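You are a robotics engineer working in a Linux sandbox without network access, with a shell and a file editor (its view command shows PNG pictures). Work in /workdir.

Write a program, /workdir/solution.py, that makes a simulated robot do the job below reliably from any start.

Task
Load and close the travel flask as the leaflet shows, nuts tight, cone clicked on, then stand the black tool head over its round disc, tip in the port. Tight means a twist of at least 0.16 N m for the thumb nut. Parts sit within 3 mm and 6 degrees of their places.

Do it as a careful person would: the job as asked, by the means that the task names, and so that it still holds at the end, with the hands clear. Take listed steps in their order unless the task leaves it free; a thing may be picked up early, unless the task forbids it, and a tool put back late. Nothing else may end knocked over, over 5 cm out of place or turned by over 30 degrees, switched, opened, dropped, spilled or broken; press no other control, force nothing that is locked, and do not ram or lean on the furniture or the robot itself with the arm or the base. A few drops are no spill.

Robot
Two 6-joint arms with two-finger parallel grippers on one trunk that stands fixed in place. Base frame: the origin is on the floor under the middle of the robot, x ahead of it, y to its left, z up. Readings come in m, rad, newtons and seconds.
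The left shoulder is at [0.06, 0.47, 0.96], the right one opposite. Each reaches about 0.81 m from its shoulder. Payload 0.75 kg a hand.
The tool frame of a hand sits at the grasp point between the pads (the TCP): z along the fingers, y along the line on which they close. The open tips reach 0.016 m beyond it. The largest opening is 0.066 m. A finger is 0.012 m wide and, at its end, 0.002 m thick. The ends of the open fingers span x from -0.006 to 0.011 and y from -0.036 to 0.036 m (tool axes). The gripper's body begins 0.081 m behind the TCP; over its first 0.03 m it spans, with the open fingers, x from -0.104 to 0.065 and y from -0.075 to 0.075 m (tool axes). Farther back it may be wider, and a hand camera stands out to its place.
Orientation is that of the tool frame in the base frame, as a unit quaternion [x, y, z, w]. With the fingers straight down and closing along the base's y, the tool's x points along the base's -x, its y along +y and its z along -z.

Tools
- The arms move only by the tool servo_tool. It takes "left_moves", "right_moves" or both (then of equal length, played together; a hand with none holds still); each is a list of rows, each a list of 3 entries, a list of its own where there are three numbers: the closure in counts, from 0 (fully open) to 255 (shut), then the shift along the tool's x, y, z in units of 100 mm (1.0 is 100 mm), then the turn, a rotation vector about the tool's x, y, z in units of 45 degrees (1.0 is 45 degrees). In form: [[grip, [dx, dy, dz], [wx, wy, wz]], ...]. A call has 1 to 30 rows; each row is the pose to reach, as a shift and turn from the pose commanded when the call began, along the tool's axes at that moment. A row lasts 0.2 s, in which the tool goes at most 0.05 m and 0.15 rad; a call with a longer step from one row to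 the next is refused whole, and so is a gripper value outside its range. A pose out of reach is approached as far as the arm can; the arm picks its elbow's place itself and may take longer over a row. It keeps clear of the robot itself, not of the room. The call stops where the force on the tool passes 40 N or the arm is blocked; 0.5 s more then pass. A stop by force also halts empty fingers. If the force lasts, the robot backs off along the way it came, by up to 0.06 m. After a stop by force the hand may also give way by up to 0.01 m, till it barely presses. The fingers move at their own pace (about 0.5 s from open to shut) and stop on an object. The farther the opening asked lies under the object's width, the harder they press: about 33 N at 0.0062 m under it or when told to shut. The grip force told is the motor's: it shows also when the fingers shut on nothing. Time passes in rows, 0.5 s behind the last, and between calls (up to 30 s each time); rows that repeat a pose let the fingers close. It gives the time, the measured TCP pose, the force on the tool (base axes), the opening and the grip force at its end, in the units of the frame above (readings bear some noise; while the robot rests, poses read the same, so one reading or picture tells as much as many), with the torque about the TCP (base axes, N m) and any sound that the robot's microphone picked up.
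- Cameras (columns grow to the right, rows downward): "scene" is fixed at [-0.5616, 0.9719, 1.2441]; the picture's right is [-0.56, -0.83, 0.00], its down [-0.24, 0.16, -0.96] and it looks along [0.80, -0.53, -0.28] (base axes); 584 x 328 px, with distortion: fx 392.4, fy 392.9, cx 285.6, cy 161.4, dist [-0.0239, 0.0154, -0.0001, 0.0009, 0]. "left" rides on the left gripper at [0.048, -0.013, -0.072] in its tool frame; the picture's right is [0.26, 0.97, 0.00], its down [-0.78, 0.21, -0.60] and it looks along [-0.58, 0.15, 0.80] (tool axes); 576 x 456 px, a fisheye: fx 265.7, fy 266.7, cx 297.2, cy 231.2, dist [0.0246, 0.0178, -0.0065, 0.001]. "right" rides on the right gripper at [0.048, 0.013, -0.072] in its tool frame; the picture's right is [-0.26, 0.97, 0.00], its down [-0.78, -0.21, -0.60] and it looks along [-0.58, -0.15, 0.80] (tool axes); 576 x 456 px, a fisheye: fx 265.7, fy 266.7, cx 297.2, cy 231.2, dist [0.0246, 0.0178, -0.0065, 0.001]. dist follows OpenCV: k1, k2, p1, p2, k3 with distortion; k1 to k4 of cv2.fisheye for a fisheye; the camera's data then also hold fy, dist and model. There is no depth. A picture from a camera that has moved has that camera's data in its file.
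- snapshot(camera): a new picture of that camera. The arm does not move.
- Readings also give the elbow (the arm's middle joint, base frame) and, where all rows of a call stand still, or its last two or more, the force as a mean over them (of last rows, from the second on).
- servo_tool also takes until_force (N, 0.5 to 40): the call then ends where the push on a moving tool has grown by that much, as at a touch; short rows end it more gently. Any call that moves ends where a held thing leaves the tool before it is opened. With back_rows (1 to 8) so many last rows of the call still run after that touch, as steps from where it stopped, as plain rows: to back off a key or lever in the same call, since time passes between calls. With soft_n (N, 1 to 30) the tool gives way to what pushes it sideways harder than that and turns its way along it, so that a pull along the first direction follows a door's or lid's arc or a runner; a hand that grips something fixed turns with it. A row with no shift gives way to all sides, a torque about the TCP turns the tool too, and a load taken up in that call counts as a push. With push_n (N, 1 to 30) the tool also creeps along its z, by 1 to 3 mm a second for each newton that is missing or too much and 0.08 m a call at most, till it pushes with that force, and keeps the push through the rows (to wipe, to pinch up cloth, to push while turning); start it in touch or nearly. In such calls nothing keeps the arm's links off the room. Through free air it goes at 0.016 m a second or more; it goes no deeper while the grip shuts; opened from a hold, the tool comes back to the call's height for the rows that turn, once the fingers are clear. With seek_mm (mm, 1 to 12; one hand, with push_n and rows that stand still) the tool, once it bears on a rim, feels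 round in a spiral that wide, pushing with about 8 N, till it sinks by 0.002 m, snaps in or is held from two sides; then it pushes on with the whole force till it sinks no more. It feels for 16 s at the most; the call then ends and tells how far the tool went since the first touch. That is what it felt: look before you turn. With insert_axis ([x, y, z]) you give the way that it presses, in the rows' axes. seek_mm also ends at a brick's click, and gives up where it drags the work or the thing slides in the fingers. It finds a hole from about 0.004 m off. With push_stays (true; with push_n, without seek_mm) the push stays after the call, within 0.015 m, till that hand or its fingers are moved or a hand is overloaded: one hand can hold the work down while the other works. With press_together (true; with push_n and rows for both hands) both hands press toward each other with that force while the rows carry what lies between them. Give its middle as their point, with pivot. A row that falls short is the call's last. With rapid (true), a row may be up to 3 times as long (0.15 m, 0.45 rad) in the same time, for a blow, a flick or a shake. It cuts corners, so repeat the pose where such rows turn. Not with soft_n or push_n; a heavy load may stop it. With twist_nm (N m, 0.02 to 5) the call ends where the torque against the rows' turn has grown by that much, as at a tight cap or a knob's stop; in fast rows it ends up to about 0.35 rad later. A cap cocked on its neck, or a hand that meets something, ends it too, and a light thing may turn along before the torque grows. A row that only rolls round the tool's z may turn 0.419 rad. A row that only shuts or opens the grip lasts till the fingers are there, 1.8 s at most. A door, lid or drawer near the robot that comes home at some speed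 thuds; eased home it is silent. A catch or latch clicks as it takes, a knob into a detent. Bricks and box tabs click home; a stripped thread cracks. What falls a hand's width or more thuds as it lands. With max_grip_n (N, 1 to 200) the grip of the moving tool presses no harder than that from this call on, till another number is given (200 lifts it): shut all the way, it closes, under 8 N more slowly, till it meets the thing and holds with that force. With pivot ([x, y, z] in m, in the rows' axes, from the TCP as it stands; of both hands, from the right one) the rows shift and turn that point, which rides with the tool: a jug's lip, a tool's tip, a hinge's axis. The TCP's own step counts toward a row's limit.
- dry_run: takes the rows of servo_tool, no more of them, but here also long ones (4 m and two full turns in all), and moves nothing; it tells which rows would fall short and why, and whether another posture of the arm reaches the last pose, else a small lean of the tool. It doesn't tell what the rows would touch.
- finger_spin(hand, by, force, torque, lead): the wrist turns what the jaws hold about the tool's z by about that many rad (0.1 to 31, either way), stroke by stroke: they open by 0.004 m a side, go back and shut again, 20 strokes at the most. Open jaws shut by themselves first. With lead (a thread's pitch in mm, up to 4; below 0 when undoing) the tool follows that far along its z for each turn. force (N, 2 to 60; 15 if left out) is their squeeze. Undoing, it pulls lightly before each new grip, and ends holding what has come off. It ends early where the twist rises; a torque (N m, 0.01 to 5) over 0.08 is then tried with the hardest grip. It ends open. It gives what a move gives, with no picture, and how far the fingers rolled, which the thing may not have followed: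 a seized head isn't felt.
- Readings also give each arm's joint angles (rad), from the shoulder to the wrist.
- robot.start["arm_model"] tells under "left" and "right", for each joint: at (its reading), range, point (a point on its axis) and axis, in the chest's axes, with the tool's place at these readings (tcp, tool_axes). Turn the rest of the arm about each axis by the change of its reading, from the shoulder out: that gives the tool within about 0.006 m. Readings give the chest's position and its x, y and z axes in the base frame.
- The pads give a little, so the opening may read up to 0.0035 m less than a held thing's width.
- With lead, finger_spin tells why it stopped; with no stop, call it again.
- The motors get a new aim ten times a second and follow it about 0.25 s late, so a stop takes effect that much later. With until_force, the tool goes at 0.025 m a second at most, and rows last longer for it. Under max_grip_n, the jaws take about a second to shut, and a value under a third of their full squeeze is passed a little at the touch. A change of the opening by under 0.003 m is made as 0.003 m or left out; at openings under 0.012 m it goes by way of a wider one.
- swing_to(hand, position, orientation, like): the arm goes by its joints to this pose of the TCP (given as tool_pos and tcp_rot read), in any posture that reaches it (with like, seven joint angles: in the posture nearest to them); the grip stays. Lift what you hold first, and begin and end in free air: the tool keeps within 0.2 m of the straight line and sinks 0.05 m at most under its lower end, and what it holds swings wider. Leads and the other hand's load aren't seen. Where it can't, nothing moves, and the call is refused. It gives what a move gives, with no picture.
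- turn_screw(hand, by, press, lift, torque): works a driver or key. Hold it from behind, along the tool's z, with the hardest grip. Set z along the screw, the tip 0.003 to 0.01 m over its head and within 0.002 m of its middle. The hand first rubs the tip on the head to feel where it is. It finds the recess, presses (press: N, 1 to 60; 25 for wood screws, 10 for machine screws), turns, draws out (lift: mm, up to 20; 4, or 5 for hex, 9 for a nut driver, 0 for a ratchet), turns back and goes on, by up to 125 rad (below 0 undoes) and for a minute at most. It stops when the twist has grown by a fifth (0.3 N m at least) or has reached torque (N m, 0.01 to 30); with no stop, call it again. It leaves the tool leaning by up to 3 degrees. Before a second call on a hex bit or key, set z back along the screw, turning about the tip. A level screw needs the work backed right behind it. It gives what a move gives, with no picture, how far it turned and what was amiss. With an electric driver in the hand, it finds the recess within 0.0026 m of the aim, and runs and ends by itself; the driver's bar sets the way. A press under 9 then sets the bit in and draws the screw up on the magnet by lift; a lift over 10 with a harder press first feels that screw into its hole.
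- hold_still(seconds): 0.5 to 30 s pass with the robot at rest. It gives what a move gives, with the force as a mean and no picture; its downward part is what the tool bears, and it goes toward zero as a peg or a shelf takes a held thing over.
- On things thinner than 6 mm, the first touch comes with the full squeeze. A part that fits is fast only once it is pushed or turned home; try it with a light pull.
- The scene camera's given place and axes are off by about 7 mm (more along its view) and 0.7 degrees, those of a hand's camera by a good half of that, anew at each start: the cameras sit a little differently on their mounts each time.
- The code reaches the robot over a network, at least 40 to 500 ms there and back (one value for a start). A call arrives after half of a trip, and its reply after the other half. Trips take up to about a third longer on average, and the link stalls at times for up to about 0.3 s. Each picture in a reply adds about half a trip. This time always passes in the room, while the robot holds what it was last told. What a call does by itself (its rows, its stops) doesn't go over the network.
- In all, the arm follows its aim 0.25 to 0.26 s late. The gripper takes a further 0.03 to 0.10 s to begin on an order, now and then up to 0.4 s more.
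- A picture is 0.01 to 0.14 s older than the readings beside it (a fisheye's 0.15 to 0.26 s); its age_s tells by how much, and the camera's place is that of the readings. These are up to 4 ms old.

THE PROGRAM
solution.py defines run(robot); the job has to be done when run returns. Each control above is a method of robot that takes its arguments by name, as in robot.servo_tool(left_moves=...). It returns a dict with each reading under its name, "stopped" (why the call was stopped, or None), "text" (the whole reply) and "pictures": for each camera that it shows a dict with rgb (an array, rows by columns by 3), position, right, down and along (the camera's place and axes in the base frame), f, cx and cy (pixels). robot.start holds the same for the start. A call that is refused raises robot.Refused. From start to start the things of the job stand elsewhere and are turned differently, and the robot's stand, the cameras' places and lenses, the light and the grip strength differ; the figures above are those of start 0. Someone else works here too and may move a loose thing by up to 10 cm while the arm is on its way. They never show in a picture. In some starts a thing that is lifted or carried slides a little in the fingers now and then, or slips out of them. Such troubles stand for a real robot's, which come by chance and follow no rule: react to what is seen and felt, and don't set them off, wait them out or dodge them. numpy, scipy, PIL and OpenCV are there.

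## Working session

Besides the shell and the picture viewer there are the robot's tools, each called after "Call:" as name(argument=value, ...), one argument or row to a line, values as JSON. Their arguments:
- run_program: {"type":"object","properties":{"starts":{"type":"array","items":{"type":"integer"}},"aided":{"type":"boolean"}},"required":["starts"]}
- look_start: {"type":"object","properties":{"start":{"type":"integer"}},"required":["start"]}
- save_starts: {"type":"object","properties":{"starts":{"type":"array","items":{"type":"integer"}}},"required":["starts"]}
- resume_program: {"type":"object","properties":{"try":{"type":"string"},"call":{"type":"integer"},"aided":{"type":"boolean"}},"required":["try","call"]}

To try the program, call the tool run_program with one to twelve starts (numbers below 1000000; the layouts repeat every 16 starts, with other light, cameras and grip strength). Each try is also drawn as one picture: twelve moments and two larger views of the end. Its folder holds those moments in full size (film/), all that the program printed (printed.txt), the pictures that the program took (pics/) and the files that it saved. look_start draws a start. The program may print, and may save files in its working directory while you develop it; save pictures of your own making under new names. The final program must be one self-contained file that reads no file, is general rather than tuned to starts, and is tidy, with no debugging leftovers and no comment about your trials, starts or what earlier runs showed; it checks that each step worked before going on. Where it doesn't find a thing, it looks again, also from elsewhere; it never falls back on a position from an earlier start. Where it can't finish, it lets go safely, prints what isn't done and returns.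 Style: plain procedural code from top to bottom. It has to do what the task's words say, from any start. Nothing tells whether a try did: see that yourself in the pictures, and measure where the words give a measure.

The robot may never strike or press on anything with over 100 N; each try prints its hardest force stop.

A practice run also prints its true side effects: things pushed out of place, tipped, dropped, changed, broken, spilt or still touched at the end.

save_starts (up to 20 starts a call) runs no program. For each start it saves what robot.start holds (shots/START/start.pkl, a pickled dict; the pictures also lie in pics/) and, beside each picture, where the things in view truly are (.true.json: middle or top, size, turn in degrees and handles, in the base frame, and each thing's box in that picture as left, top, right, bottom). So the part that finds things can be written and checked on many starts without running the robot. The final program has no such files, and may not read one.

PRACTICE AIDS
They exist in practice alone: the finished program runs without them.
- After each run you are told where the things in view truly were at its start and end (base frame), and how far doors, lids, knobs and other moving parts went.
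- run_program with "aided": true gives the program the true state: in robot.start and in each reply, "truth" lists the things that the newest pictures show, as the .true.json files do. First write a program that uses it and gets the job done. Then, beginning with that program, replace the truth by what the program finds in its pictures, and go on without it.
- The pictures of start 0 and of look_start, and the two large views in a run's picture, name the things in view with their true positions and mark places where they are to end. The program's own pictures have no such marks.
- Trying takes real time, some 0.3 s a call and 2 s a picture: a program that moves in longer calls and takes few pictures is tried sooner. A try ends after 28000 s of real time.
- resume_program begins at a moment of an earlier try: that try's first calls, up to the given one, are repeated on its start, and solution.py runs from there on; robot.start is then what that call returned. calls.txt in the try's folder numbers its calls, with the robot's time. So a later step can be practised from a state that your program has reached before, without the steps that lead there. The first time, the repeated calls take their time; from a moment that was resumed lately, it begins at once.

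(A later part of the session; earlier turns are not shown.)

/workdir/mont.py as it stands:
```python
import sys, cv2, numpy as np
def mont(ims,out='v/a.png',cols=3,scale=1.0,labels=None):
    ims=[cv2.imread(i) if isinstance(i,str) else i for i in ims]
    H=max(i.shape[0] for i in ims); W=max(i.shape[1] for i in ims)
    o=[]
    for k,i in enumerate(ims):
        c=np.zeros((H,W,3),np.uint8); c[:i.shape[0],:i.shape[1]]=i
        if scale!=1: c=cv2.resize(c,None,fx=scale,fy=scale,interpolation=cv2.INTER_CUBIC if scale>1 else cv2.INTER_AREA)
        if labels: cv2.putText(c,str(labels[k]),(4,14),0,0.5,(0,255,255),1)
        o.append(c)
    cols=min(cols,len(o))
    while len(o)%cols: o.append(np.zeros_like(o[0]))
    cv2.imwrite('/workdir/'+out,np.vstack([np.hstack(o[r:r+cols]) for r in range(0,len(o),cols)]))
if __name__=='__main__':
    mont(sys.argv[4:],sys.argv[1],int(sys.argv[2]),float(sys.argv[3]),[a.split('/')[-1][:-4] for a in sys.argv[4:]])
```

```bash
cd /workdir; cat dev.py; cat R; cat L
```

```text
"""dev wrapper: logging, overlays, checkpoints"""
import sys,os,pickle,time,importlib,traceback,copy
sys.path.insert(0,'/workdir')
os.environ['OMP_NUM_THREADS']=os.environ['OPENBLAS_NUM_THREADS']='1'
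import numpy as np, cv2
cv2.setNumThreads(1)
import sol
from sol import *
np.set_printoptions(precision=1,suppress=True,linewidth=200)
NAMES={'teal mini puck':'teal puck','purple mini puck':'purple puck','orange mini puck':'orange puck','small ring lid':'lid','small round disc':'disc','port cone':'cone','thumb nut':'nut','tool head':'tool head'}
D=Record(n=0,truth={},views=[],t0=time.time(),F=None,clock=0,last=None)
def log(*a):
    with open('log.txt','a') as f: print(f'[{D.n} {D.clock:.0f}s]',*a,file=f)
class Wrap:
    def __init__(s,r): s.r=r; s.start=r.start; s.Refused=r.Refused; s.note(r.start)
    def note(s,r):
        if r.get('truth'):
            for k in {t['name'] for t in r['truth']}: D.truth[k]=[t for t in r['truth'] if t['name']==k]
            if 'travel flask' in D.truth and D.F is None: D.F=np.r_[D.truth['travel flask'][0]['centre'][:2],.808]
            if 'travel flask' in D.truth:
                f=D.truth['travel flask'][0]; f=np.r_[(np.array(f['centre'])-D.F)[:2]*1e3,f['yaw']+90]
                if length(f-getattr(D,'fl',f))>1.4: log('  FLASK MOVED',D.fl,'->',f)
                D.fl=f
        D.clock=r.get('clock',D.clock)
    def __getattr__(s,k):
        f=getattr(s.r,k)
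        def g(**a):
            D.n+=1; r=f(**a); s.note(r); D.last=r if k!='snapshot' else D.last
            extra=[l for l in r['text'].split('\n') if not l.startswith(('clock','left_','right_','chest','head pan','stops so far','left joints allow','right joints allow'))]
            if k!='snapshot' and (r['stopped'] or extra): log('  !',k,r['stopped'],'|',' '.join(extra)[:400])
            return r
        return g
def truth_of(part,T=None):
    c=((pose_of(part) if T is None else T)@part.shape.middle)[:3,3]; o=[t for k,ts in D.truth.items() if k in NAMES and part.name.endswith(NAMES[k]) for t in ts]
    if not o or D.F is None: return ''
    t=min(o,key=lambda t:length(t['centre']-D.F-c)); return f"true-est {(t['centre']-D.F-c)*1e3} tilt {t['tilt']}"
def describe(T): return f'{T[:3,3]*1e3} lean {lean(T)/DEG:.1f} az {np.arctan2(T[1,2],T[0,2])/DEG:.0f}'
def draw(view,curves,s=1.0,cols=((0,255,0),(0,0,255),(255,0,255),(0,255,255))):
    im=cv2.resize(np.ascontiguousarray(view.rgb[...,::-1]),None,fx=s,fy=s,interpolation=cv2.INTER_CUBIC)
    cs,_=cv2.findContours(view.free,cv2.RETR_LIST,cv2.CHAIN_APPROX_NONE); cv2.drawContours(im,[(c*s).astype(int) for c in cs],-1,(255,0,0),1)
    for k,c in enumerate(curves):
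        for u in project(view,c[:,:3]):
            if abs(u).max()<2000: cv2.circle(im,(int(((u[0]+.5)*s-.5)*16),int(((u[1]+.5)*s-.5)*16)),11,cols[min(k,len(cols)-1)],-1,cv2.LINE_AA,4)
    return im
def overlay(view,s=1.0):
    B=bodies(); LM=landmarks(view.camera[:3,3]); cs=[LM[visible(view,LM[:,:3],B)]]; c=[np.zeros((0,6))]
    for sh,T in B[3:]:
        o=outline(sh,T,view.camera[:3,3]); c.append(o[visible(view,o[:,:3],[b for b in B if b[1] is not T])])
    return draw(view,cs+[np.vstack(c)],s)
def slim(v): return Record(**{k:x for k,x in vars(v).items() if k not in('image','hsv','glare','like','open','others','free','arm')},hand=v.arm.name)
def state():
    return copy.deepcopy({k:v for k,v in vars(cell).items() if k!='robot'} ,{**{id(s):s for s in SHAPES.values()},**{id(a.view):None for a in cell.arms if getattr(a,'view',None) is not None}})
SHAPES=dict(TOOL_TIP=TOOL_TIP,PUCK=PUCK,NUT=NUT,CONE=CONE,DISC=DISC,LID=LID,TOOL=TOOL)
class P(pickle.Pickler):
    def persistent_id(s,o):
        for k,x in SHAPES.items():
            if o is x: return k
class U(pickle.Unpickler):
    def persistent_load(s,k): return SHAPES[k]
def dump(o,f): P(open(f,'wb')).dump(o)
def load(f): return U(open(f,'rb')).load()
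def checkpoint(tag=''):
    os.makedirs('ck',exist_ok=True); dump(dict(cell=state(),n=D.n,F=D.F),f'ck/{D.n}.pkl'); log('== checkpoint',D.n,tag)
def upgrade():
    for k,x in dict(flask=np.eye(4),flask_still=True,sounds=[]).items(): vars(cell).setdefault(k,x)
    for p in cell.parts:
        for k,x in dict(seated=False,failed_grips=[]).items(): vars(p).setdefault(k,x)
def restore(f):
    d=load(f); vars(cell).update(d['cell']); upgrade(); D.n=d.get('n') or int(f[-8:-4]); D.F=d['F']
def revive(f):
    """load a saved look: restores the cell as it was and gives the view"""
    d=load(f); vars(cell).update(d['cell']); upgrade(); v=d['view']; v.arm=[a for a in cell.arms if a.name==v.hand][0]; v.truth=d['truth']; v.F=d['F']
    v.image=cv2.GaussianBlur(np.sqrt(v.rgb.astype(np.float32)/255),(0,0),0.7); v.free=np.ones(v.rgb.shape[:2],np.uint8); mask_fingers(v); balance_colours(v); return v
def hook():
    if hasattr(sol,'_hooked'): return
    sol._hooked=True; bc=sol.balance_colours
    def balance(view):
        bc(view); view.n=D.n
        if cell.__dict__.get('robot') is not None:
            os.makedirs('lk',exist_ok=True); dump(dict(cell=state(),view=slim(view),truth=D.truth,F=D.F),f'lk/{D.n:04d}.pkl')
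            if view.localised and view.support<.55: log('  look: weak localisation',round(view.support,2))
    sol.balance_colours=balance
    mv=sol.move
    def move(arm,vias,*a,**k):
        q0=arm.q.copy(); known=arm.aim_known; r=mv(arm,vias,*a,**k)
        with open('moves.pkl','ab') as f: pickle.dump(dict(n=D.n,arm=arm.name,path=np.vstack([q0,vias]),q=arm.q,aim=arm.aim,known=known and arm.aim_known,part=arm.part and arm.part.name,pace=(a+(k.get('pace'),))[0],force=arm.force),f)
        return r
    sol.move=move
def run(robot):
    import exp; importlib.reload(exp); hook(); D.n=0; D.truth={}; D.F=None; w=Wrap(robot); cell.robot=w; t=time.process_time()
    try: exp.run(w)
    except Exception: log(traceback.format_exc()); print(traceback.format_exc()[-200:])
    import resource; log('END calls',D.n,'clock',D.clock,'cpu',round(time.process_time()-t),'real',round(time.time()-D.t0),'MB',resource.getrusage(0).ru_maxrss//1000)
def _note(what,part=None,x=None):
    t=''
    if isinstance(x,Record): t=f'{describe(x.pose)} sup {x.support:.2f} col {x.colour:.2f} n {x.count}'+(f' chg {gap(pose_of(part),x.pose)*[1e3,1e3,1e3,57,57,57]}' if part.pose is not None else '')
    elif isinstance(x,np.ndarray): t=str(x*[1e3,1e3,1e3,57,57,57][:len(x)])
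    elif x is not None: t=str(x)
    if what in('refit','in hand'): t+=' | '+truth_of(part,x.pose)
    if what=='twisted':
        a=[a for a in cell.arms if not a.parked][0]; t=t[:18]+f' tz {D.last.get(a.name+"_ft_torque")} F {a.force} w {a.opening} at {tool_pose(a)[:3,3]*1e3}'
        if D.truth.get('thumb nut'):
            n=min(D.truth['thumb nut'],key=lambda t:length(t['centre']-D.F-part.pose[:3,3])); f=D.truth['travel flask'][0]; t+=f" nut {(n['centre']-D.F)*1e3} {n['yaw']} flask {(f['centre']-D.F)[:2]*1e3} {f['yaw']}"
    log(what,part.name if part else '',t)
sol.note=_note
#!/bin/bash
# R run from to [width]: log lines between two call numbers
awk -v a=$2 -v b=$3 '{n=substr($1,2)+0} /^\[/ && n>=a && n<=b' runs/$1/log.txt | grep -v "None | stops so far" | sed -e 's/  */ /g' -e 's/\[ /[/g' -e 's/ \]/]/g' -e 's/^\[\([0-9]*\) [0-9]*s\]/\1/' -e 's/true-est/t-e/' | cut -c1-${4:-190}
#!/bin/bash
# tail of the newest run's log
d=$(ls -d runs/*${2}* | tail -1); grep -v '^    ' $d/log.txt | tail -${1:-30} | sed -e 's/  */ /g' -e 's/\[ /[/g' -e 's/^\[\([0-9]*\) [0-9]*s\]/\1/' | cut -c1-${3:-200}
```

```bash
cd /workdir; W=120 ./S 027_start56 027_start58 027_start60 027_start62 | grep -v -e '==' -e stroke | cut -c1-120; ./N 027
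```

```text
## runs/027_start56
44 plan teal puck 1 False cost 2.55 to [-94.6 -290.1 0. ] 0 lean 0
65 plan teal puck 0 True cost 0.87 to [-18. -31.2 36. ] 0 lean 31
95 plan purple puck 1 False cost 2.75 to [-94.6 -290.1 0. ] 0 lean 18
116 plan purple puck 0 True cost 0.85 to [-18. 32.2 36. ] 0 lean 31
133 SLID purple puck [-17.4 31.7 100.6] lean 1.1 az -179 sup 0.66 col 0.50 n 58 chg [0.2 0. 2.2 1.2 -0.6 -0. ]
141 plan orange puck 1 False cost 2.65 to [-94.6 -290.1 0. ] 0 lean 8
162 plan orange puck 0 True cost 0.93 to [36.2 0.1 36. ] 0 lean 31
178 SLID orange puck [34.6 1.6 97. ] lean 0.6 az -154 sup 0.69 col 0.59 n 56 chg [0.3 -0.1 1.1 0.9 0.4 0. ]
192 plan lid 0 True cost 0.72 to [0. 0. 88.] 0 lean 0
220 plan first nut 1 False cost 2.56 to [-94.6 -95.1 0. ] 0 lean 22
222 route lack 2.2 vias 4
236 SLID first nut [36.1 -267.3 33.8] lean 1.8 az 84 sup 0.79 col 0.91 n 46 chg [-0.2 -0.3 2.7 -1. -1.2 -0. ]
239 SLID first nut [-95.6 -97.8 20.7] lean 0.3 az -112 sup 0.67 col 0.77 n 48 chg [0.2 -0.5 -3.4 0.3 0.5 0. ]
243 plan first nut 0 True cost 0.51 to [0. 83.1 106. ] 0 lean 0
314 FLASK MOVED [-1. 0. 0.] -> [-2. 2. 2.]
381 plan second nut 0 True cost 1.74 to [1.1 -81.2 106. ] 0 lean 42
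399 SLID second nut [2. -80.7 110.8] lean 3.7 az -98 sup 0.67 col 0.92 n 42 chg [-0.2 0.3 -4.1 -0.3 3.5 -0. ]
453 FLASK MOVED [-2. 2. 2.] -> [-4. 2. 1.]
461 FLASK MOVED [-4. 2. 1.] -> [-5. 2. 0.]
493 plan disc 0 True cost 1.06 to [-5.5 2.1 94. ] 0 lean 31
505 ! servo_tool stopped in row 7 (left hand): the held thing left the tool; the commanded pose is now the measured one 
509 search disc [43.8 -184.5 0. ] lean 0.8 az -62 sup 0.81 col 0.88 n 124
514 plan disc 0 True cost 1.11 to [-5.4 1.8 94. ] 0 lean 31
541 plan cone 0 True cost 0.67 to [-5.7 2.1 103. ] 0 lean 1
572 ! servo_tool None | heard: snap
586 drag tool head 0.749 -7 to [177.2 -202. 18.5]
590 plan tool head 1 False cost 7.93 to [59.9 -264.9 9.4] 83 lean 48
611 plan tool head 0 True cost 2.26 to [-5.3 1.4 84.8] 0 lean 11
644 ALL DONE
## runs/027_start58
37 plan teal puck 1 False cost 3.35 to [-94.6 -95.1 0. ] 0 lean 8
57 plan teal puck 0 True cost 0.49 to [-18.1 -31.3 36. ] 0 lean 16
72 route teal puck lack 2.0 vias 4
91 plan purple puck 1 False cost 6.27 to [-94.6 -95.1 0. ] 0 lean 37
95 search purple puck [168.2 -334.9 -5.8] lean 3.8 az -169 sup 0.53 col 0.78 n 113
95 plan purple puck 1 False cost 4.95 to [-94.6 -95.1 0. ] 0 lean 40
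109 route purple puck lack 4.0 vias 4
112 SLID purple puck [-95.6 -94.1 29.5] lean 4.0 az -151 sup 0.76 col 0.65 n 45 chg [-0.4 0. 1. -2.9 3.1 -0. ]
116 plan purple puck 0 True cost 0.67 to [-17.5 30.5 36. ] 0 lean 16
144 search purple puck [-16.7 29.9 40. ] lean 2.4 az 143 sup 0.76 col 0.38 n 86
144 plan purple puck 0 True cost 0.15 to [-17.5 30.5 36. ] 0 lean 9
174 plan orange puck 1 False cost 3.48 to [-94.6 -95.1 0. ] 0 lean 8
193 plan orange puck 0 True cost 0.65 to [33.7 0.7 36. ] 0 lean 24
224 plan lid 0 True cost 0.86 to [0. 0. 88.] 0 lean 0
234 ! servo_tool stopped in row 7 (left hand): the held thing left the tool; the commanded pose is now the measured one 
238 search lid [1.8 227.7 0. ] lean 0.2 az 146 sup 0.78 col 0.90 n 221
243 plan lid 0 True cost 0.69 to [-0.2 0.3 88. ] 0 lean 0
261 SLID lid [-1.9 3.3 115.8] lean 2.5 az -39 sup 0.83 col 0.68 n 132 chg [-0.9 -1.2 -5.4 -0.9 -1.1 0.4]
274 plan first nut 1 False cost 6.14 to [-94.6 -95.1 0. ] 0 lean 4
299 plan first nut 0 True cost 4.27 to [-0.4 83.4 106. ] 0 lean 24
315 SLID first nut [-98.6 -93.5 33.5] lean 1.0 az 47 sup 0.76 col 0.92 n 40 chg [-0.4 0.1 2.6 1.2 -0.9 0. ]
412 plan second nut 1 True cost 4.86 to [0. -82.9 106. ] 0 lean 28
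416 plan second nut 1 True cost 5.57 to [0. -82.9 106. ] 0 lean 22
420 plan second nut 1 True cost 4.78 to [0. -82.9 106. ] 0 lean 31
424 plan second nut 1 True cost 4.64 to [0. -82.9 106. ] 0 lean 19
428 plan second nut 1 True cost 4.77 to [0. -82.9 106. ] 0 lean 31
442 SLID second nut [-47.7 -264.4 30.9] lean 2.4 az 138 sup 0.73 col 0.92 n 39 chg [-0.5 -0.3 2.5 -1.6 1.7 -0. ]
445 SLID second nut [-5.3 -82.1 129.7] lean 1.3 az -35 sup 0.68 col 0.40 n 39 chg [0.1 -0.3 -1.7 -0.8 -0.5 -0. ]
466 ! servo_tool None | the right tool went since the first touch: [0.0003, 0.0003, -0.0017]
466 sought second nut [-1. -0.2 -3.4 -1.1 2.5 -1.8]
666 plan disc 1 True cost 4.23 to [-1.1 -1.1 94. ] 0 lean 40
702 plan cone 0 True cost 2.30 to [-2. -1.1 103. ] 0 lean 32
716 ! servo_tool stopped in row 9 (left hand): the held thing left the tool; the commanded pose is now the measured one 
720 search cone [-68.6 -158.4 0.3] lean 0.3 az -179 sup 0.92 col 0.56 n 91
724 plan cone 0 True cost 2.05 to [-2.1 -0.9 103. ] 0 lean 31
756 ! servo_tool None | heard: snap
772 drag tool head 0.665 -38 to [122.6 -208.1 18.2]
773 ! servo_tool None | right hand out of reach, approached as far as the arm can: row 11 (row 11: joint 6 at its end (1
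774 ! servo_tool None | right hand out of reach, approached as far as the arm can: row 5 (row 5: joint 6 at its end (1 i
776 ! servo_tool None | right hand out of reach, approached as far as the arm can: row 3 (row 3: joint 6 at its end (1 i
776 plan tool head 1 False cost 4.26 to [-69.9 -180.1 9.3] 83 lean 31
781 search tool head [112.2 -263.4 0.3] lean 80.0 az 57 sup 0.34 col 0.53 n 107
785 search tool head [131.5 -257.5 3.9] lean 83.2 az 65 sup 0.57 col 0.75 n 98
795 drag tool head 0.669 -15 to [125.4 -203.5 17.7]
799 plan tool head 1 False cost 4.22 to [-5. -153.2 9.5] 83 lean 30
819 plan tool head 1 True cost 2.32 to [-2.1 -0.9 84.8] 0 lean 2
855 ! servo_tool None | the right tool went since the first touch: [0.0002, -0.0008, -0.0007]
855 sought tool head [-1.8 0.7 44. -0.2 1.4 -0.5]
866 ! servo_tool None | the right tool went since the first touch: [0.0, -0.0009, -0.0004]
866 sought tool head [4.4 -1.1 43.8 -1. -1.3 0.5]
877 ! servo_tool None | the right tool went since the first touch: [-0.0013, -0.0008, -0.0003]
877 sought tool head [4.4 -3.2 44.5 -0.8 -1.3 0.4]
891 plan tool head 1 True cost 2.32 to [-1.9 -0.7 84.8] 0 lean 2
919 ALL DONE
## runs/027_start60
36 plan teal puck 1 True cost 1.57 to [-18.1 -31.3 36. ] 0 lean 16
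65 plan purple puck 1 True cost 1.06 to [-18.1 31.2 36. ] 0 lean 31
96 plan orange puck 1 True cost 1.11 to [35.9 0.1 36. ] 0 lean 30
118 SLID orange puck [37.3 -2.1 47.1] lean 0.5 az 16 sup 0.76 col 0.47 n 57 chg [-0. 0.4 1.5 -0.6 -0.2 -0. ]
126 plan lid 0 True cost 0.72 to [0. 0. 88.] 0 lean 0
129 route lack 6.5 vias 4
141 route lid lack 4.9 vias 4
154 plan first nut 1 False cost 2.63 to [-94.6 -95.1 0. ] 0 lean 5
175 plan first nut 0 True cost 0.34 to [0. 83.1 106. ] 0 lean 0
279 plan second nut 1 True cost 3.70 to [0. -82.6 106. ] 0 lean 17
512 plan disc 1 True cost 0.94 to [-3.6 -6.1 94. ] 0 lean 31
547 plan cone 0 True cost 0.68 to [-3.2 -6.3 103. ] 0 lean 16
581 ! servo_tool None | heard: snap
584 plan tool head 1 False cost 4.43 to [-5. -153.2 9.4] 83 lean 35
607 plan tool head 1 True cost 2.21 to [-3.1 -6.7 84.8] 0 lean 2
635 ALL DONE
## runs/027_start62
37 plan teal puck 1 False cost 2.54 to [-4.6 -140.1 0. ] 0 lean 8
59 plan teal puck 0 True cost 0.28 to [-18.4 -31.2 36. ] 0 lean 16
65 search teal puck [13.9 -129.4 -0.9] lean 2.9 az -120 sup 0.74 col 0.60 n 89
65 plan teal puck 0 True cost 0.82 to [-18.4 -31.2 36. ] 0 lean 6
78 route teal puck lack 2.5 vias 4
95 plan purple puck 1 False cost 2.59 to [-94.6 -290.1 0. ] 0 lean 0
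96 route lack 4.1 vias 4
116 plan purple puck 0 True cost 0.85 to [-17.8 30.6 36. ] 0 lean 31
146 plan orange puck 1 False cost 2.60 to [-94.6 -290.1 0. ] 0 lean 1
165 plan orange puck 0 True cost 0.91 to [35.7 0.1 36. ] 0 lean 31
195 plan lid 0 True cost 0.73 to [0. 0. 88.] 0 lean 0
207 route lid lack 1.1 vias 4
220 plan first nut 0 False cost 2.39 to [-94.6 -95.1 0. ] 0 lean 23
233 SLID first nut [-48. -247. 32.8] lean 1.6 az -29 sup 0.83 col 0.91 n 39 chg [-0. 0.2 1.9 1.6 -1.2 -0. ]
241 plan first nut 0 True cost 0.30 to [0. 83.1 106. ] 0 lean 0
350 plan second nut 0 True cost 1.40 to [-0.1 -81.7 106. ] 0 lean 42
430 FLASK MOVED [0. 0. 0.] -> [-2. 0. -1.]
463 plan disc 0 True cost 1.00 to [-2.8 0.4 94. ] 0 lean 31
464 route lack 0.2 vias 4
492 plan cone 0 True cost 0.47 to [-1.6 0.2 103. ] 0 lean 0
529 ! servo_tool None | heard: snap
545 drag tool head 0.718 -15 to [168.8 -198.3 18.8]
549 plan tool head 1 False cost 8.24 to [59.9 -264.9 9.5] 83 lean 48
570 plan tool head 0 True cost 2.28 to [-1.8 -0.2 84.8] 0 lean 12
609 ! servo_tool None | the left tool went since the first touch: [0.0009, 0.006, -0.0025]
609 sought tool head [-5.7 -2.8 42. -0.1 0.2 0.7]
620 ! servo_tool None | the left tool went since the first touch: [0.0003, -0.0016, -0.002]
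620 sought tool head [-6.8 -0.8 39.7 -0.6 1.2 2. ]
623 SLID tool head [-4.6 -6.6 128.5] lean 2.4 az 56 sup 0.59 col 0.79 n 139 chg [4.5 1.5 3.6 0.9 -1.9 -0.1]
631 ! servo_tool None | the left tool went since the first touch: [-0.0001, -0.0002, -0.0015]
631 sought tool head [7. -2.2 42. -1. 0.8 0.1]
644 plan tool head 0 True cost 3.14 to [-1.8 -1.2 84.8] 0 lean 30
679 ! servo_tool None | the left tool went since the first touch: [0.0027, 0.0042, -0.0022]
679 sought tool head [-6.4 -1. 41.7 -0.2 0.5 -0.3]
682 SLID tool head [-2.9 -5.1 128.7] lean 2.3 az 59 sup 0.63 col 0.79 n 135 chg [6.9 0.6 2. 0.3 -2.9 -0. ]
690 ! servo_tool None | the left tool went since the first touch: [0.004, 0.0051, -0.0027]
690 sought tool head [-2.2 1.1 41.2 0.7 -0.8 -0.1]
701 ! servo_tool None | the left tool went since the first touch: [0.0057, 0.0079, -0.0017]
701 sought tool head [-7.2 -4. 42.6 -1.6 0.7 0.2]
717 plan tool head 0 True cost 2.63 to [-1.8 -1.2 84.8] 0 lean 23
752 ! servo_tool None | the left tool went since the first touch: [0.0026, 0.0036, -0.0021]
752 sought tool head [-4.8 -0.6 42.1 0.1 0.5 1.3]
763 ! servo_tool None | the left tool went since the first touch: [0.0022, 0.0012, -0.0018]
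763 sought tool head [5.3 -1.4 42.8 -1.4 0.8 -1.2]
769 SLID tool head [-10.1 -8.6 131.5] lean 2.3 az 27 sup 0.54 col 0.75 n 134 chg [0.4 -0.7 5. -0.6 -0.7 0. ]
774 ! servo_tool None | the left tool went since the first touch: [-0.0018, -0.0022, -0.0014]
774 sought tool head [10.8 -2.9 42.8 -0.3 0.8 0.4]
787 plan tool head 0 True cost 2.60 to [-1.6 -1.1 84.8] 0 lean 24
817 ALL DONE
817 route lack 9.1 vias 4
start52 left 320 lean 0 n 9 | 0,0,0 .. F320/0.14/-1,1,1 F320/0.16/-1,1,1 F319/0.13/-1,1,1 F149/0.1/-1,1,1 T112/-0.19/-1,2,1 T8/-0.18/-1,2,1
start52 left 115 lean 16 n 21 | -2,2,1 .. F114/0.14/-2,2,0 F112/0.14/-2,2,0 F114/0.14/-2,2,0 F109/0.16/-2,2,0 T3/-0.25/-2,2,0 T9/-0.2/-2,2,0
start56 left 320 lean 0 n 13 | 0,0,0 .. F149/0.14/-2,2,2 F149/0.14/-2,2,2 T136/-0.23/-2,2,2 F8/0.24/-2,2,2 T1/-0.29/-2,2,2 T0/-0.19/-2,2,2
start56 left 320 lean 0 n 9 | -2,2,2 .. F318/0.13/-2,2,2 F317/0.09/-4,2,1 F317/0.1/-5,2,0 F149/0.12/-5,2,0 T113/-0.26/-5,2,0 T6/-0.19/-5,2,-1
start58 left 320 lean 0 n 10 | 0,0,0 .. F319/0.1/0,0,0 F319/0.11/0,0,0 F149/0.03/0,0,0 F149/0.09/0,0,0 T21/-0.23/0,0,0 T10/-0.06/0,0,0
start58 left 85 lean 40 n 29 | 0,0,0 .. F86/0.12/-1,-1,-1 F85/0.15/-1,-1,-1 T27/-0.23/-1,-1,-2 F5/0.15/-1,-1,-2 T0/-0.2/-1,-1,-2 T1/-0.31/-1,-1,-2
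start60 left 325 lean 0 n 9 | 0,0,0 .. F324/0.06/0,0,0 F324/0.11/0,0,0 F324/0.11/0,0,0 F149/0.12/0,0,0 T84/-0.22/0,0,0 T6/-0.23/0,0,0
start60 right 110 lean 16 n 27 | -1,0,0 .. T-1/-0.2/-4,-6,-4 F2/0.2/-4,-6,-4 T-1/-0.16/-4,-6,-5 F2/0.23/-4,-6,-5 T0/-0.26/-4,-6,-5 T0/-0.25/-4,-7,-5
start62 left 325 lean 0 n 9 | 0,0,0 .. F324/0.14/0,0,0 F324/0.12/0,0,0 F325/0.14/0,0,0 F149/0.13/0,0,0 T80/-0.23/0,0,0 T12/-0.22/0,0,0
start62 left 325 lean 0 n 9 | 0,0,0 .. F323/0.12/0,0,0 F325/0.09/0,0,0 F322/0.13/-2,0,-1 F147/0.15/-2,0,-2 T84/-0.24/-2,0,-2 T8/-0.18/-2,0,-2
```

```bash
cd /workdir; ./R 027_start62 570 720 150 | grep -v -e '^[0-9]* force' -e refit | sed -e 's/tool head//' | cut -c1-140; cat t18.py
```

```text
570 plan  0 last True cost 2.28 to [-1.8 -0.2 84.8] 0 lean 12
580 grip  [-0.8 -0.6 -0.3 -0.1 -0.3 -0.2]
582 risen  31 of 30
584 in hand  [59.6 -264.8 40.2] lean 82.3 az 134 sup 0.59 col 0.64 n 116 chg [0.6 -0.1 0.7 -0.1 -0.1 -0.] | t-e [1.4 0.3 3.4] tilt 83
588 in hand  [-4.8 -0.1 149.4] lean 0.9 az -48 sup 0.55 col 0.69 n 116 chg [0.2 -0.1 -0. -0. -0.1 -0.] | t-e [-1.2 -4.8 -0.9] tilt 1
591 in hand  [-3.8 -0.6 131.3] lean 0.5 az -33 sup 0.58 col 0.73 n 116 chg [-1. 0.3 0.1 0.1 0.4 0.] | t-e [-1.9 -4.9 -0.8] tilt 1
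591 hover  [-1.9 -0.4]
594 in hand  [-3.1 -0.7 132.1] lean 0.4 az -35 sup 0.59 col 0.72 n 116 chg [-0. -0.1 0. -0. 0. -0.] | t-e [-1.4 -5. -0.6] tilt 1
594 hover  [-1.3 -0.5]
597 in hand  [-1.9 -1.6 134.8] lean 0.2 az 95 sup 0.57 col 0.73 n 116 chg [0. -0. 0.1 -0. 0. -0.] | t-e [-2.1 -5.7 -0.3] tilt 1
597 hover  [-0.1 -1.4]
598 sunk  [-0.6 -0. 44.7 0.2 0.4 -0.]
601 in hand  [-6.2 -3.8 129.2] lean 2.6 az 41 sup 0.53 col 0.71 n 118 chg [4.3 -0.9 -0.4 -0.4 -2.2 -0.] | t-e [-1.8 -5. 0.4] tilt 3
601 hover  [-4.4 -3.6]
604 in hand  [-2.6 1.4 129.4] lean 0.6 az -44 sup 0.45 col 0.68 n 124 chg [0.1 -0. 0.2 -0. 0.1 0.] | t-e [-2.1 -4.8 -0.8] tilt 1
604 hover  [-0.8 1.6]
607 in hand  [-0.3 0.4 133.] lean 0.3 az -162 sup 0.52 col 0.68 n 124 chg [-1. 0.2 -0.1 0.1 0.4 0.] | t-e [-2.1 -5.2 -0.5] tilt 1
607 hover  [1.5 0.6]
608 sunk  [-0.3 0.7 44.5 0.3 0.3 0.1]
609 ! servo_tool None | the left tool went since the first touch: [0.0009, 0.006, -0.0025]
609 sought  [-5.7 -2.8 42. -0.1 0.2 0.7]
612 in hand  [-4.5 -3. 128.3] lean 4.0 az 46 sup 0.58 col 0.71 n 128 chg [8.8 -0.1 1.8 -0. -4.4 -0.] | t-e [-2. -5.6 0.4] tilt 4
612 hover  [-2.6 -2.9]
615 in hand  [-4.6 -3.1 128.1] lean 2.8 az 48 sup 0.52 col 0.63 n 135 chg [4.5 -0.4 -0.4 -0.4 -2.5 0.] | t-e [-2.4 -5.3 0.5] tilt 3
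615 hover  [-2.8 -2.9]
618 in hand  [-4.4 -3.2 127.4] lean 3.8 az 51 sup 0.57 col 0.69 n 145 chg [8.3 -0.2 -0.4 -0.1 -4.6 -0.] | t-e [-3.5 -6.5 1.3] tilt 3
618 hover  [-2.6 -3.]
619 sunk  [-9.3 1. 41.8 0.6 1.7 0.9]
620 ! servo_tool None | the left tool went since the first touch: [0.0003, -0.0016, -0.002]
620 sought  [-6.8 -0.8 39.7 -0.6 1.2 2.]
623 in hand  [-1.6 -3.3 122.] lean 0.3 az 106 sup 0.42 col 0.76 n 141 chg [0.1 2.4 -2.8 1.2 0.2 -0.1] | t-e [-3.3 -6.2 7.5] tilt 3
623 SLID  [-4.6 -6.6 128.5] lean 2.4 az 56 sup 0.59 col 0.79 n 139 chg [4.5 1.5 3.6 0.9 -1.9 -0.1]
623 hover  [-2.8 -6.4]
626 in hand  [-4.1 -7. 128.5] lean 0.5 az -78 sup 0.58 col 0.81 n 138 chg [0.4 -0.1 -0.1 -0.1 -0.3 -0.] | t-e [-3.1 -5.2 0.] tilt 0
626 hover  [-2.2 -6.8]
629 in hand  [-4.4 -7. 128.7] lean 0.4 az 6 sup 0.58 col 0.79 n 139 chg [-0.6 0.1 0. 0. 0.3 0.] | t-e [-2.3 -5.1 0.8] tilt 0
629 hover  [-2.5 -6.8]
630 sunk  [5.5 2.5 43.6 1.2 1.5 -2.1]
631 ! servo_tool None | the left tool went since the first touch: [-0.0001, -0.0002, -0.0015]
631 sought  [7. -2.2 42. -1. 0.8 0.1]
636 in hand  [35.8 -293.4 41.8] lean 85.1 az 89 sup 0.48 col 0.76 n 151 chg [3.2 0.6 1.5 0.3 -1.8 -0.] | t-e [-3.1 1.2 4.4] tilt 85
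638 sunk  [-0.9 -0.6 1.3 -0.2 0.3 0.1]
644 flask [-2.1 -0.4 -0.3 -0. -0.1 -1.8] sup 0.64 n 399
644 plan  0 last True cost 3.14 to [-1.8 -1.2 84.8] 0 lean 30
654 grip  [-0.2 -1.1 -0.1 0.2 -0.2 -0.1]
656 risen  30 of 30
658 in hand  [37.5 -291.1 39.8] lean 83.1 az 92 sup 0.52 col 0.73 n 138 chg [-1. 0.6 -0. 0.2 0.5 0.] | t-e [-2.7 0.4 4.] tilt 83
661 in hand  [-1.3 -1.1 154.5] lean 0.3 az -1 sup 0.57 col 0.83 n 139 chg [-0.3 -0.3 0.1 -0.1 0.2 -0.] | t-e [-3.2 -4.9 -0.] tilt 1
664 in hand  [-2.1 0.1 128.3] lean 0.6 az -41 sup 0.59 col 0.83 n 139 chg [-0.9 0.1 0.1 0. 0.4 -0.] | t-e [-3.6 -5.4 0.2] tilt 1
664 hover  [-0.4 1.2]
667 in hand  [-0.2 -1.7 134.] lean 0.3 az 135 sup 0.57 col 0.86 n 138 chg [-0.1 -0.1 0.3 -0.1 0.1 -0.] | t-e [-3.5 -4.6 -0.5] tilt 1
667 hover  [1.6 -0.5]
670 in hand  [-3.5 0. 130.3] lean 0.6 az -20 sup 0.55 col 0.84 n 138 chg [-0.4 0.1 0.2 0. 0.2 0.] | t-e [-3.4 -4.7 -0.8] tilt 1
670 hover  [-1.7 1.2]
671 sunk  [-1.6 -0.8 44.2 0.2 0.4 0.2]
674 in hand  [-4.3 -2.5 129.3] lean 1.3 az -2 sup 0.57 col 0.84 n 139 chg [1.5 -1.6 -0.1 -0.8 -0.7 -0.] | t-e [-2.9 -4.4 0.2] tilt 2
674 hover  [-2.5 -1.3]
677 in hand  [-2.3 -1.1 130.6] lean 0.6 az -17 sup 0.58 col 0.82 n 139 chg [-0.3 0.1 -0.1 0.1 0.1 -0.] | t-e [-3.6 -4.6 -0.1] tilt 1
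677 hover  [-0.5 0.1]
678 sunk  [-2.9 0.4 44.2 0.6 1.1 0.2]
679 ! servo_tool None | the left tool went since the first touch: [0.0027, 0.0042, -0.0022]
679 sought  [-6.4 -1. 41.7 -0.2 0.5 -0.3]
682 in hand  [-4. -5.6 127.1] lean 3.8 az 48 sup 0.52 col 0.62 n 141 chg [7.8 -0.1 0.4 -0.4 -4.3 -0.] | t-e [-4.1 -5.9 2.6] tilt 3
682 SLID  [-2.9 -5.1 128.7] lean 2.3 az 59 sup 0.63 col 0.79 n 135 chg [6.9 0.6 2. 0.3 -2.9 -0.]
682 hover  [-1.1 -3.9]
685 in hand  [-2.7 -5.2 129.1] lean 0.1 az 96 sup 0.55 col 0.81 n 135 chg [-0.1 -0. 0.2 -0. 0.1 -0.] | t-e [-3.2 -4.9 0.4] tilt 1
685 hover  [-1. -4.]
688 in hand  [-2.8 -4.9 129.] lean 0.1 az 73 sup 0.55 col 0.81 n 135 chg [-0. 0. -0.2 0. -0.1 0.] | t-e [-3.3 -5.3 0.5] tilt 1
688 hover  [-1. -3.7]
689 sunk  [2.7 1.4 44.1 1.2 -0.1 0.2]
690 ! servo_tool None | the left tool went since the first touch: [0.004, 0.0051, -0.0027]
690 sought  [-2.2 1.1 41.2 0.7 -0.8 -0.1]
693 in hand  [-3.2 -6.5 129.] lean 3.1 az 59 sup 0.58 col 0.81 n 141 chg [7.4 0.6 2.6 0.3 -3.6 0.] | t-e [-3.4 -4.7 0.6] tilt 4
693 hover  [-1.4 -5.3]
696 in hand  [-3.6 -6.6 129.6] lean 0.3 az -160 sup 0.56 col 0.80 n 143 chg [1.9 0.4 0.8 0.2 -0.8 -0.] | t-e [-3. -4.3 -1.1] tilt 0
696 hover  [-1.8 -5.4]
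699 in hand  [-5.4 -4.7 129.5] lean 0.8 az 67 sup 0.58 col 0.82 n 144 chg [0.6 0.3 -0.1 0.2 -0.3 -0.] | t-e [-3.1 -4.4 0.] tilt 1
699 hover  [-3.6 -3.5]
700 sunk  [0.3 0.8 44.4 1. 1.7 -0.5]
701 ! servo_tool None | the left tool went since the first touch: [0.0057, 0.0079, -0.0017]
701 sought  [-7.2 -4. 42.6 -1.6 0.7 0.2]
706 in hand  [29.2 -336.8 44.] lean 87.2 az 85 sup 0.59 col 0.72 n 167 chg [13.3 -1.1 1.3 -0.6 -6.4 0.1] | t-e [-4.5 1.8 2.4] tilt 87
709 in hand  [-7.5 -338. 34.5] lean 83.1 az 90 sup 0.57 col 0.74 n 165 chg [0.3 0.1 0. 0.1 0. -0.] | t-e [-4.7 1.1 2.4] tilt 83
711 sunk  [-0. -0.4 -1. -0.3 0.1 -0.6]
717 flask [-2.2 -0.4 0.3 0. -0.1 -1.9] sup 0.51 n 366
717 plan  0 last True cost 2.63 to [-1.8 -1.2 84.8] 0 lean 23
# bundle fit of the tool's profile
from dev import *
import glob,sol
np.set_printoptions(precision=2)
T0=pickle.load(open('toolT.pkl','rb')); V=[]
for d in sorted(glob.glob('runs/02[67]_start*')):
    k=0
    for f in sorted(glob.glob(d+'/lk/*.pkl')):
        dd=load(f); c=dd['cell']; tool=c['parts'][5]; v=dd['view']
        if tool.pose is None or 'tool head' not in dd['truth']: continue
        t=dd['truth']['tool head'][0]; ctr=np.array(t['centre'])-dd['F']
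        if tool.arm: kind='hand'
        elif length(ctr-[.19,-.184,.017])<.002 and v.localised and v.support>.55 and length(v.camera[:3,3]-[.188,-.18,.01])<.25: kind='lying'
        elif abs(ctr[2]-.177)<.002 and t['tilt']<1: kind='seated'
        else: continue
        k+=1
        if kind=='hand' and k%3: continue
        v=revive(f); tool=cell.parts[5]
        if kind=='seated':
            tool.pose=shift(*cell.parts[6].pose[:2,3],.085); localise(v)
        if kind=='lying': tool.pose=T0
        p=prospect(v,tool); P=pose_of(tool)
        if visible(p,apply(P,TOOL.skin),p.others).mean()<.4: continue
        if kind=='hand':
            fo=fit_part(tool,[p],P,2,(3,3,.1)); P=fo.pose
            if fo.support<.5: continue
        for a in ('hsv','glare','rgb','arm'): delattr(p,a)
        p.f,p.kind,p.P0,p.P=f,kind,P,P; V.append(p)
print({k:sum(v.kind==k for v in V) for k in('hand','lying','seated')})
pickle.dump([{**vars(v),'others':[({**vars(s),'grips':None},T) for s,T in v.others if length(T[:3,3]-v.P[:3,3])<.0]} for v in V],open('toolV.pkl','wb'))
for kind in('lying','seated'):
    E=np.array([gap(v.P0,fit_part(Record(shape=TOOL),[v],v.P0,3,(2,2,.1)).pose) for v in V if v.kind==kind]); 
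    R=np.array([(lambda e:np.arctan2(e[1],e[0]))(apply(inverse(v.P0),[v.camera[:3,3]])[0]) for v in V if v.kind==kind])
    print(kind,'tip error toward camera',np.round((E[:,0]*np.cos(R)+E[:,1]*np.sin(R))*1e3,1).tolist()[:30],'z',E[:,2].mean()*1e3)
```

```bash
cd /workdir; cat show.py; ./R 027_start62 492 540 150 | grep -v -e '^[0-9]* force' | cut -c1-110 | head -20; for s in 52 56 58 60 62; do echo == $s; grep -E 'sunk tool|hover tool' runs/027_start$s/log.txt | tail -5 | cut -c1-90; done
```

```text
"""python3 show.py run_dir [numbers..] : overlay montage of saved looks"""
from dev import *
import glob
from mont import mont
d=sys.argv[1]; fs=sorted(glob.glob(f'runs/{d}/lk/*.pkl')); a=[x for x in sys.argv[2:] if x.isdigit()]; o=dict(x.split('=') for x in sys.argv[2:] if '=' in x)
if a: fs=[f for f in fs if int(f[-8:-4]) in map(int,a)]
s=float(o.get('s',.75)); ims=[]
for f in fs:
    v=revive(f); im=overlay(v,s) if o.get('raw','0')=='0' else cv2.resize(np.ascontiguousarray(v.rgb[...,::-1]),None,fx=s,fy=s,interpolation=cv2.INTER_CUBIC)
    if 'c' in o: x0,y0,x1,y1=[int(float(k)*s) for k in o['c'].split(',')]; im=im[y0:y1,x0:x1].copy()
    cv2.putText(im,f[-8:-4],(4,16),0,.5,(0,255,255),1); ims.append(im)
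n=int(o.get('n',4)); ims+=[ims[0]*0]*(-len(ims)%n)
cv2.imwrite('v/a.jpg',np.vstack([np.hstack(ims[k:k+n]) for k in range(0,len(ims),n)]),[1,90])
492 refit disc [-1.7 0.1 93.3] lean 0.6 az 27 sup 0.80 col 0.92 n 124 chg [0.4 1. -0.3 -0.3 -0.6 0.1] | t-e [0
492 == checkpoint 492 lay the disc in
492 plan cone 0 last True cost 0.47 to [-1.6 0.2 103.] 0 lean 0
496 refit cone [-68.1 -155.5 -0.4] lean 0.0 az 71 sup 0.81 col 0.74 n 97 chg [-0.1 -0.6 -1.5 0. 0.1 -0.] | t-e
499 refit cone [-68.2 -155.4 -0.4] lean 0.0 az 3 sup 0.74 col 0.61 n 95 chg [-0.1 0. 0. 0. -0. -0.] | t-e [0.2
500 grip cone [0.9 0.1 0.9 -0. 0.3 0.2]
502 risen cone 31 of 30
504 in hand cone [-68.5 -155.7 30.6] lean 0.0 az 69 sup 0.72 col 0.69 n 92 chg [0.3 0.1 -0.1 -0.1 0.1 -0.] | t
507 in hand cone [-3.4 0.7 131.5] lean 2.0 az 167 sup 0.62 col 0.98 n 92 chg [0.2 -0.1 0.1 0.4 -2.3 -0.] | t-e
510 in hand cone [-2.3 -1.6 116.9] lean 0.1 az -165 sup 0.63 col 0.98 n 92 chg [0. 0. -0. -0. 0. 0.] | t-e [0.
510 hover cone [-0.6 -1.8]
513 in hand cone [-2.8 0.3 116.5] lean 0.3 az -14 sup 0.63 col 0.98 n 92 chg [-0. 0. -0. 0. -0. 0.] | t-e [0.7
513 hover cone [-1.1 0.1]
516 in hand cone [-0.8 -0.9 119.8] lean 1.7 az -15 sup 0.63 col 0.98 n 92 chg [-0.1 0. -0.2 -0.4 2. 0.] | t-e 
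516 hover cone [0.8 -1.1]
518 sunk cone [0.4 -0.4 -0.4 -0.1 -0. -0.2]
522 refit cone [-1.5 -0.3 103.3] lean 1.5 az 160 sup 0.71 col 0.95 n 96 chg [0. 0.1 0.7 0.4 -1.4 0.2] | t-e [-
529 ! servo_tool None | heard: snap
529 pressed [-0.1 -0.1 20.] [0. -1.4 146.2]
532 == checkpoint 532 click the cone on
== 52
[835 2112s] sunk tool head [-0.1 -1.5 44.6  0.4 -0.2 -0.1]
[838 2115s] hover tool head [-1.3 -1.8]
[841 2119s] hover tool head [-0.8  1.7]
[844 2122s] hover tool head [0.1 0.1]
[849 2137s] sunk tool head [ 0.6  0.1 -0.  -0.1  0.2 -0.1]
== 56
[609 1340s] sunk tool head [ 0.2  0.8 -0.8 -0.5  0.1 -0.3]
[633 1387s] hover tool head [1.  0.4]
[636 1391s] hover tool head [-0.1 -0. ]
[640 1402s] sunk tool head [ 0.7 -0.2 -0.8  0.1  0.2  0.1]
== 58
[875 1979s] hover tool head [-1.1 -2.9]
[876 1982s] sunk tool head [-2.1 -1.1 45.1 -0.3  1.3  0.5]
[885 2019s] sunk tool head [-0.2  0.7  1.   0.2  0.3 -0.1]
[911 2067s] hover tool head [ 0.1 -0.1]
[915 2077s] sunk tool head [-0.8  1.5 -0.5  0.5  0.5 -0. ]
== 60
[605 1542s] sunk tool head [-0.4 -0.1  1.1  0.   0.4 -0.1]
[627 1583s] hover tool head [ 0.5 -0.5]
[631 1594s] sunk tool head [-0.7 -1.  -0.1 -0.2  0.5 -0.1]
== 62
[781 1693s] sunk tool head [ 0.3  0.6  0.7 -0.2  0.3 -0.4]
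[805 1735s] hover tool head [-0.5  0.6]
[806 1738s] sunk tool head [ 1.  -1.5 44.1 -0.3  0.2  0.1]
[809 1741s] hover tool head [ 0. -1.]
[813 1752s] sunk tool head [ 1.1 -0.9 -0.8 -0.2 -0.3  0.2]
```

```bash
cd /workdir; python3 show.py 027_start62 499 522 597 667 s=2.6 n=2 c=150,100,440,330 raw=1
```

```text
(no output)
```

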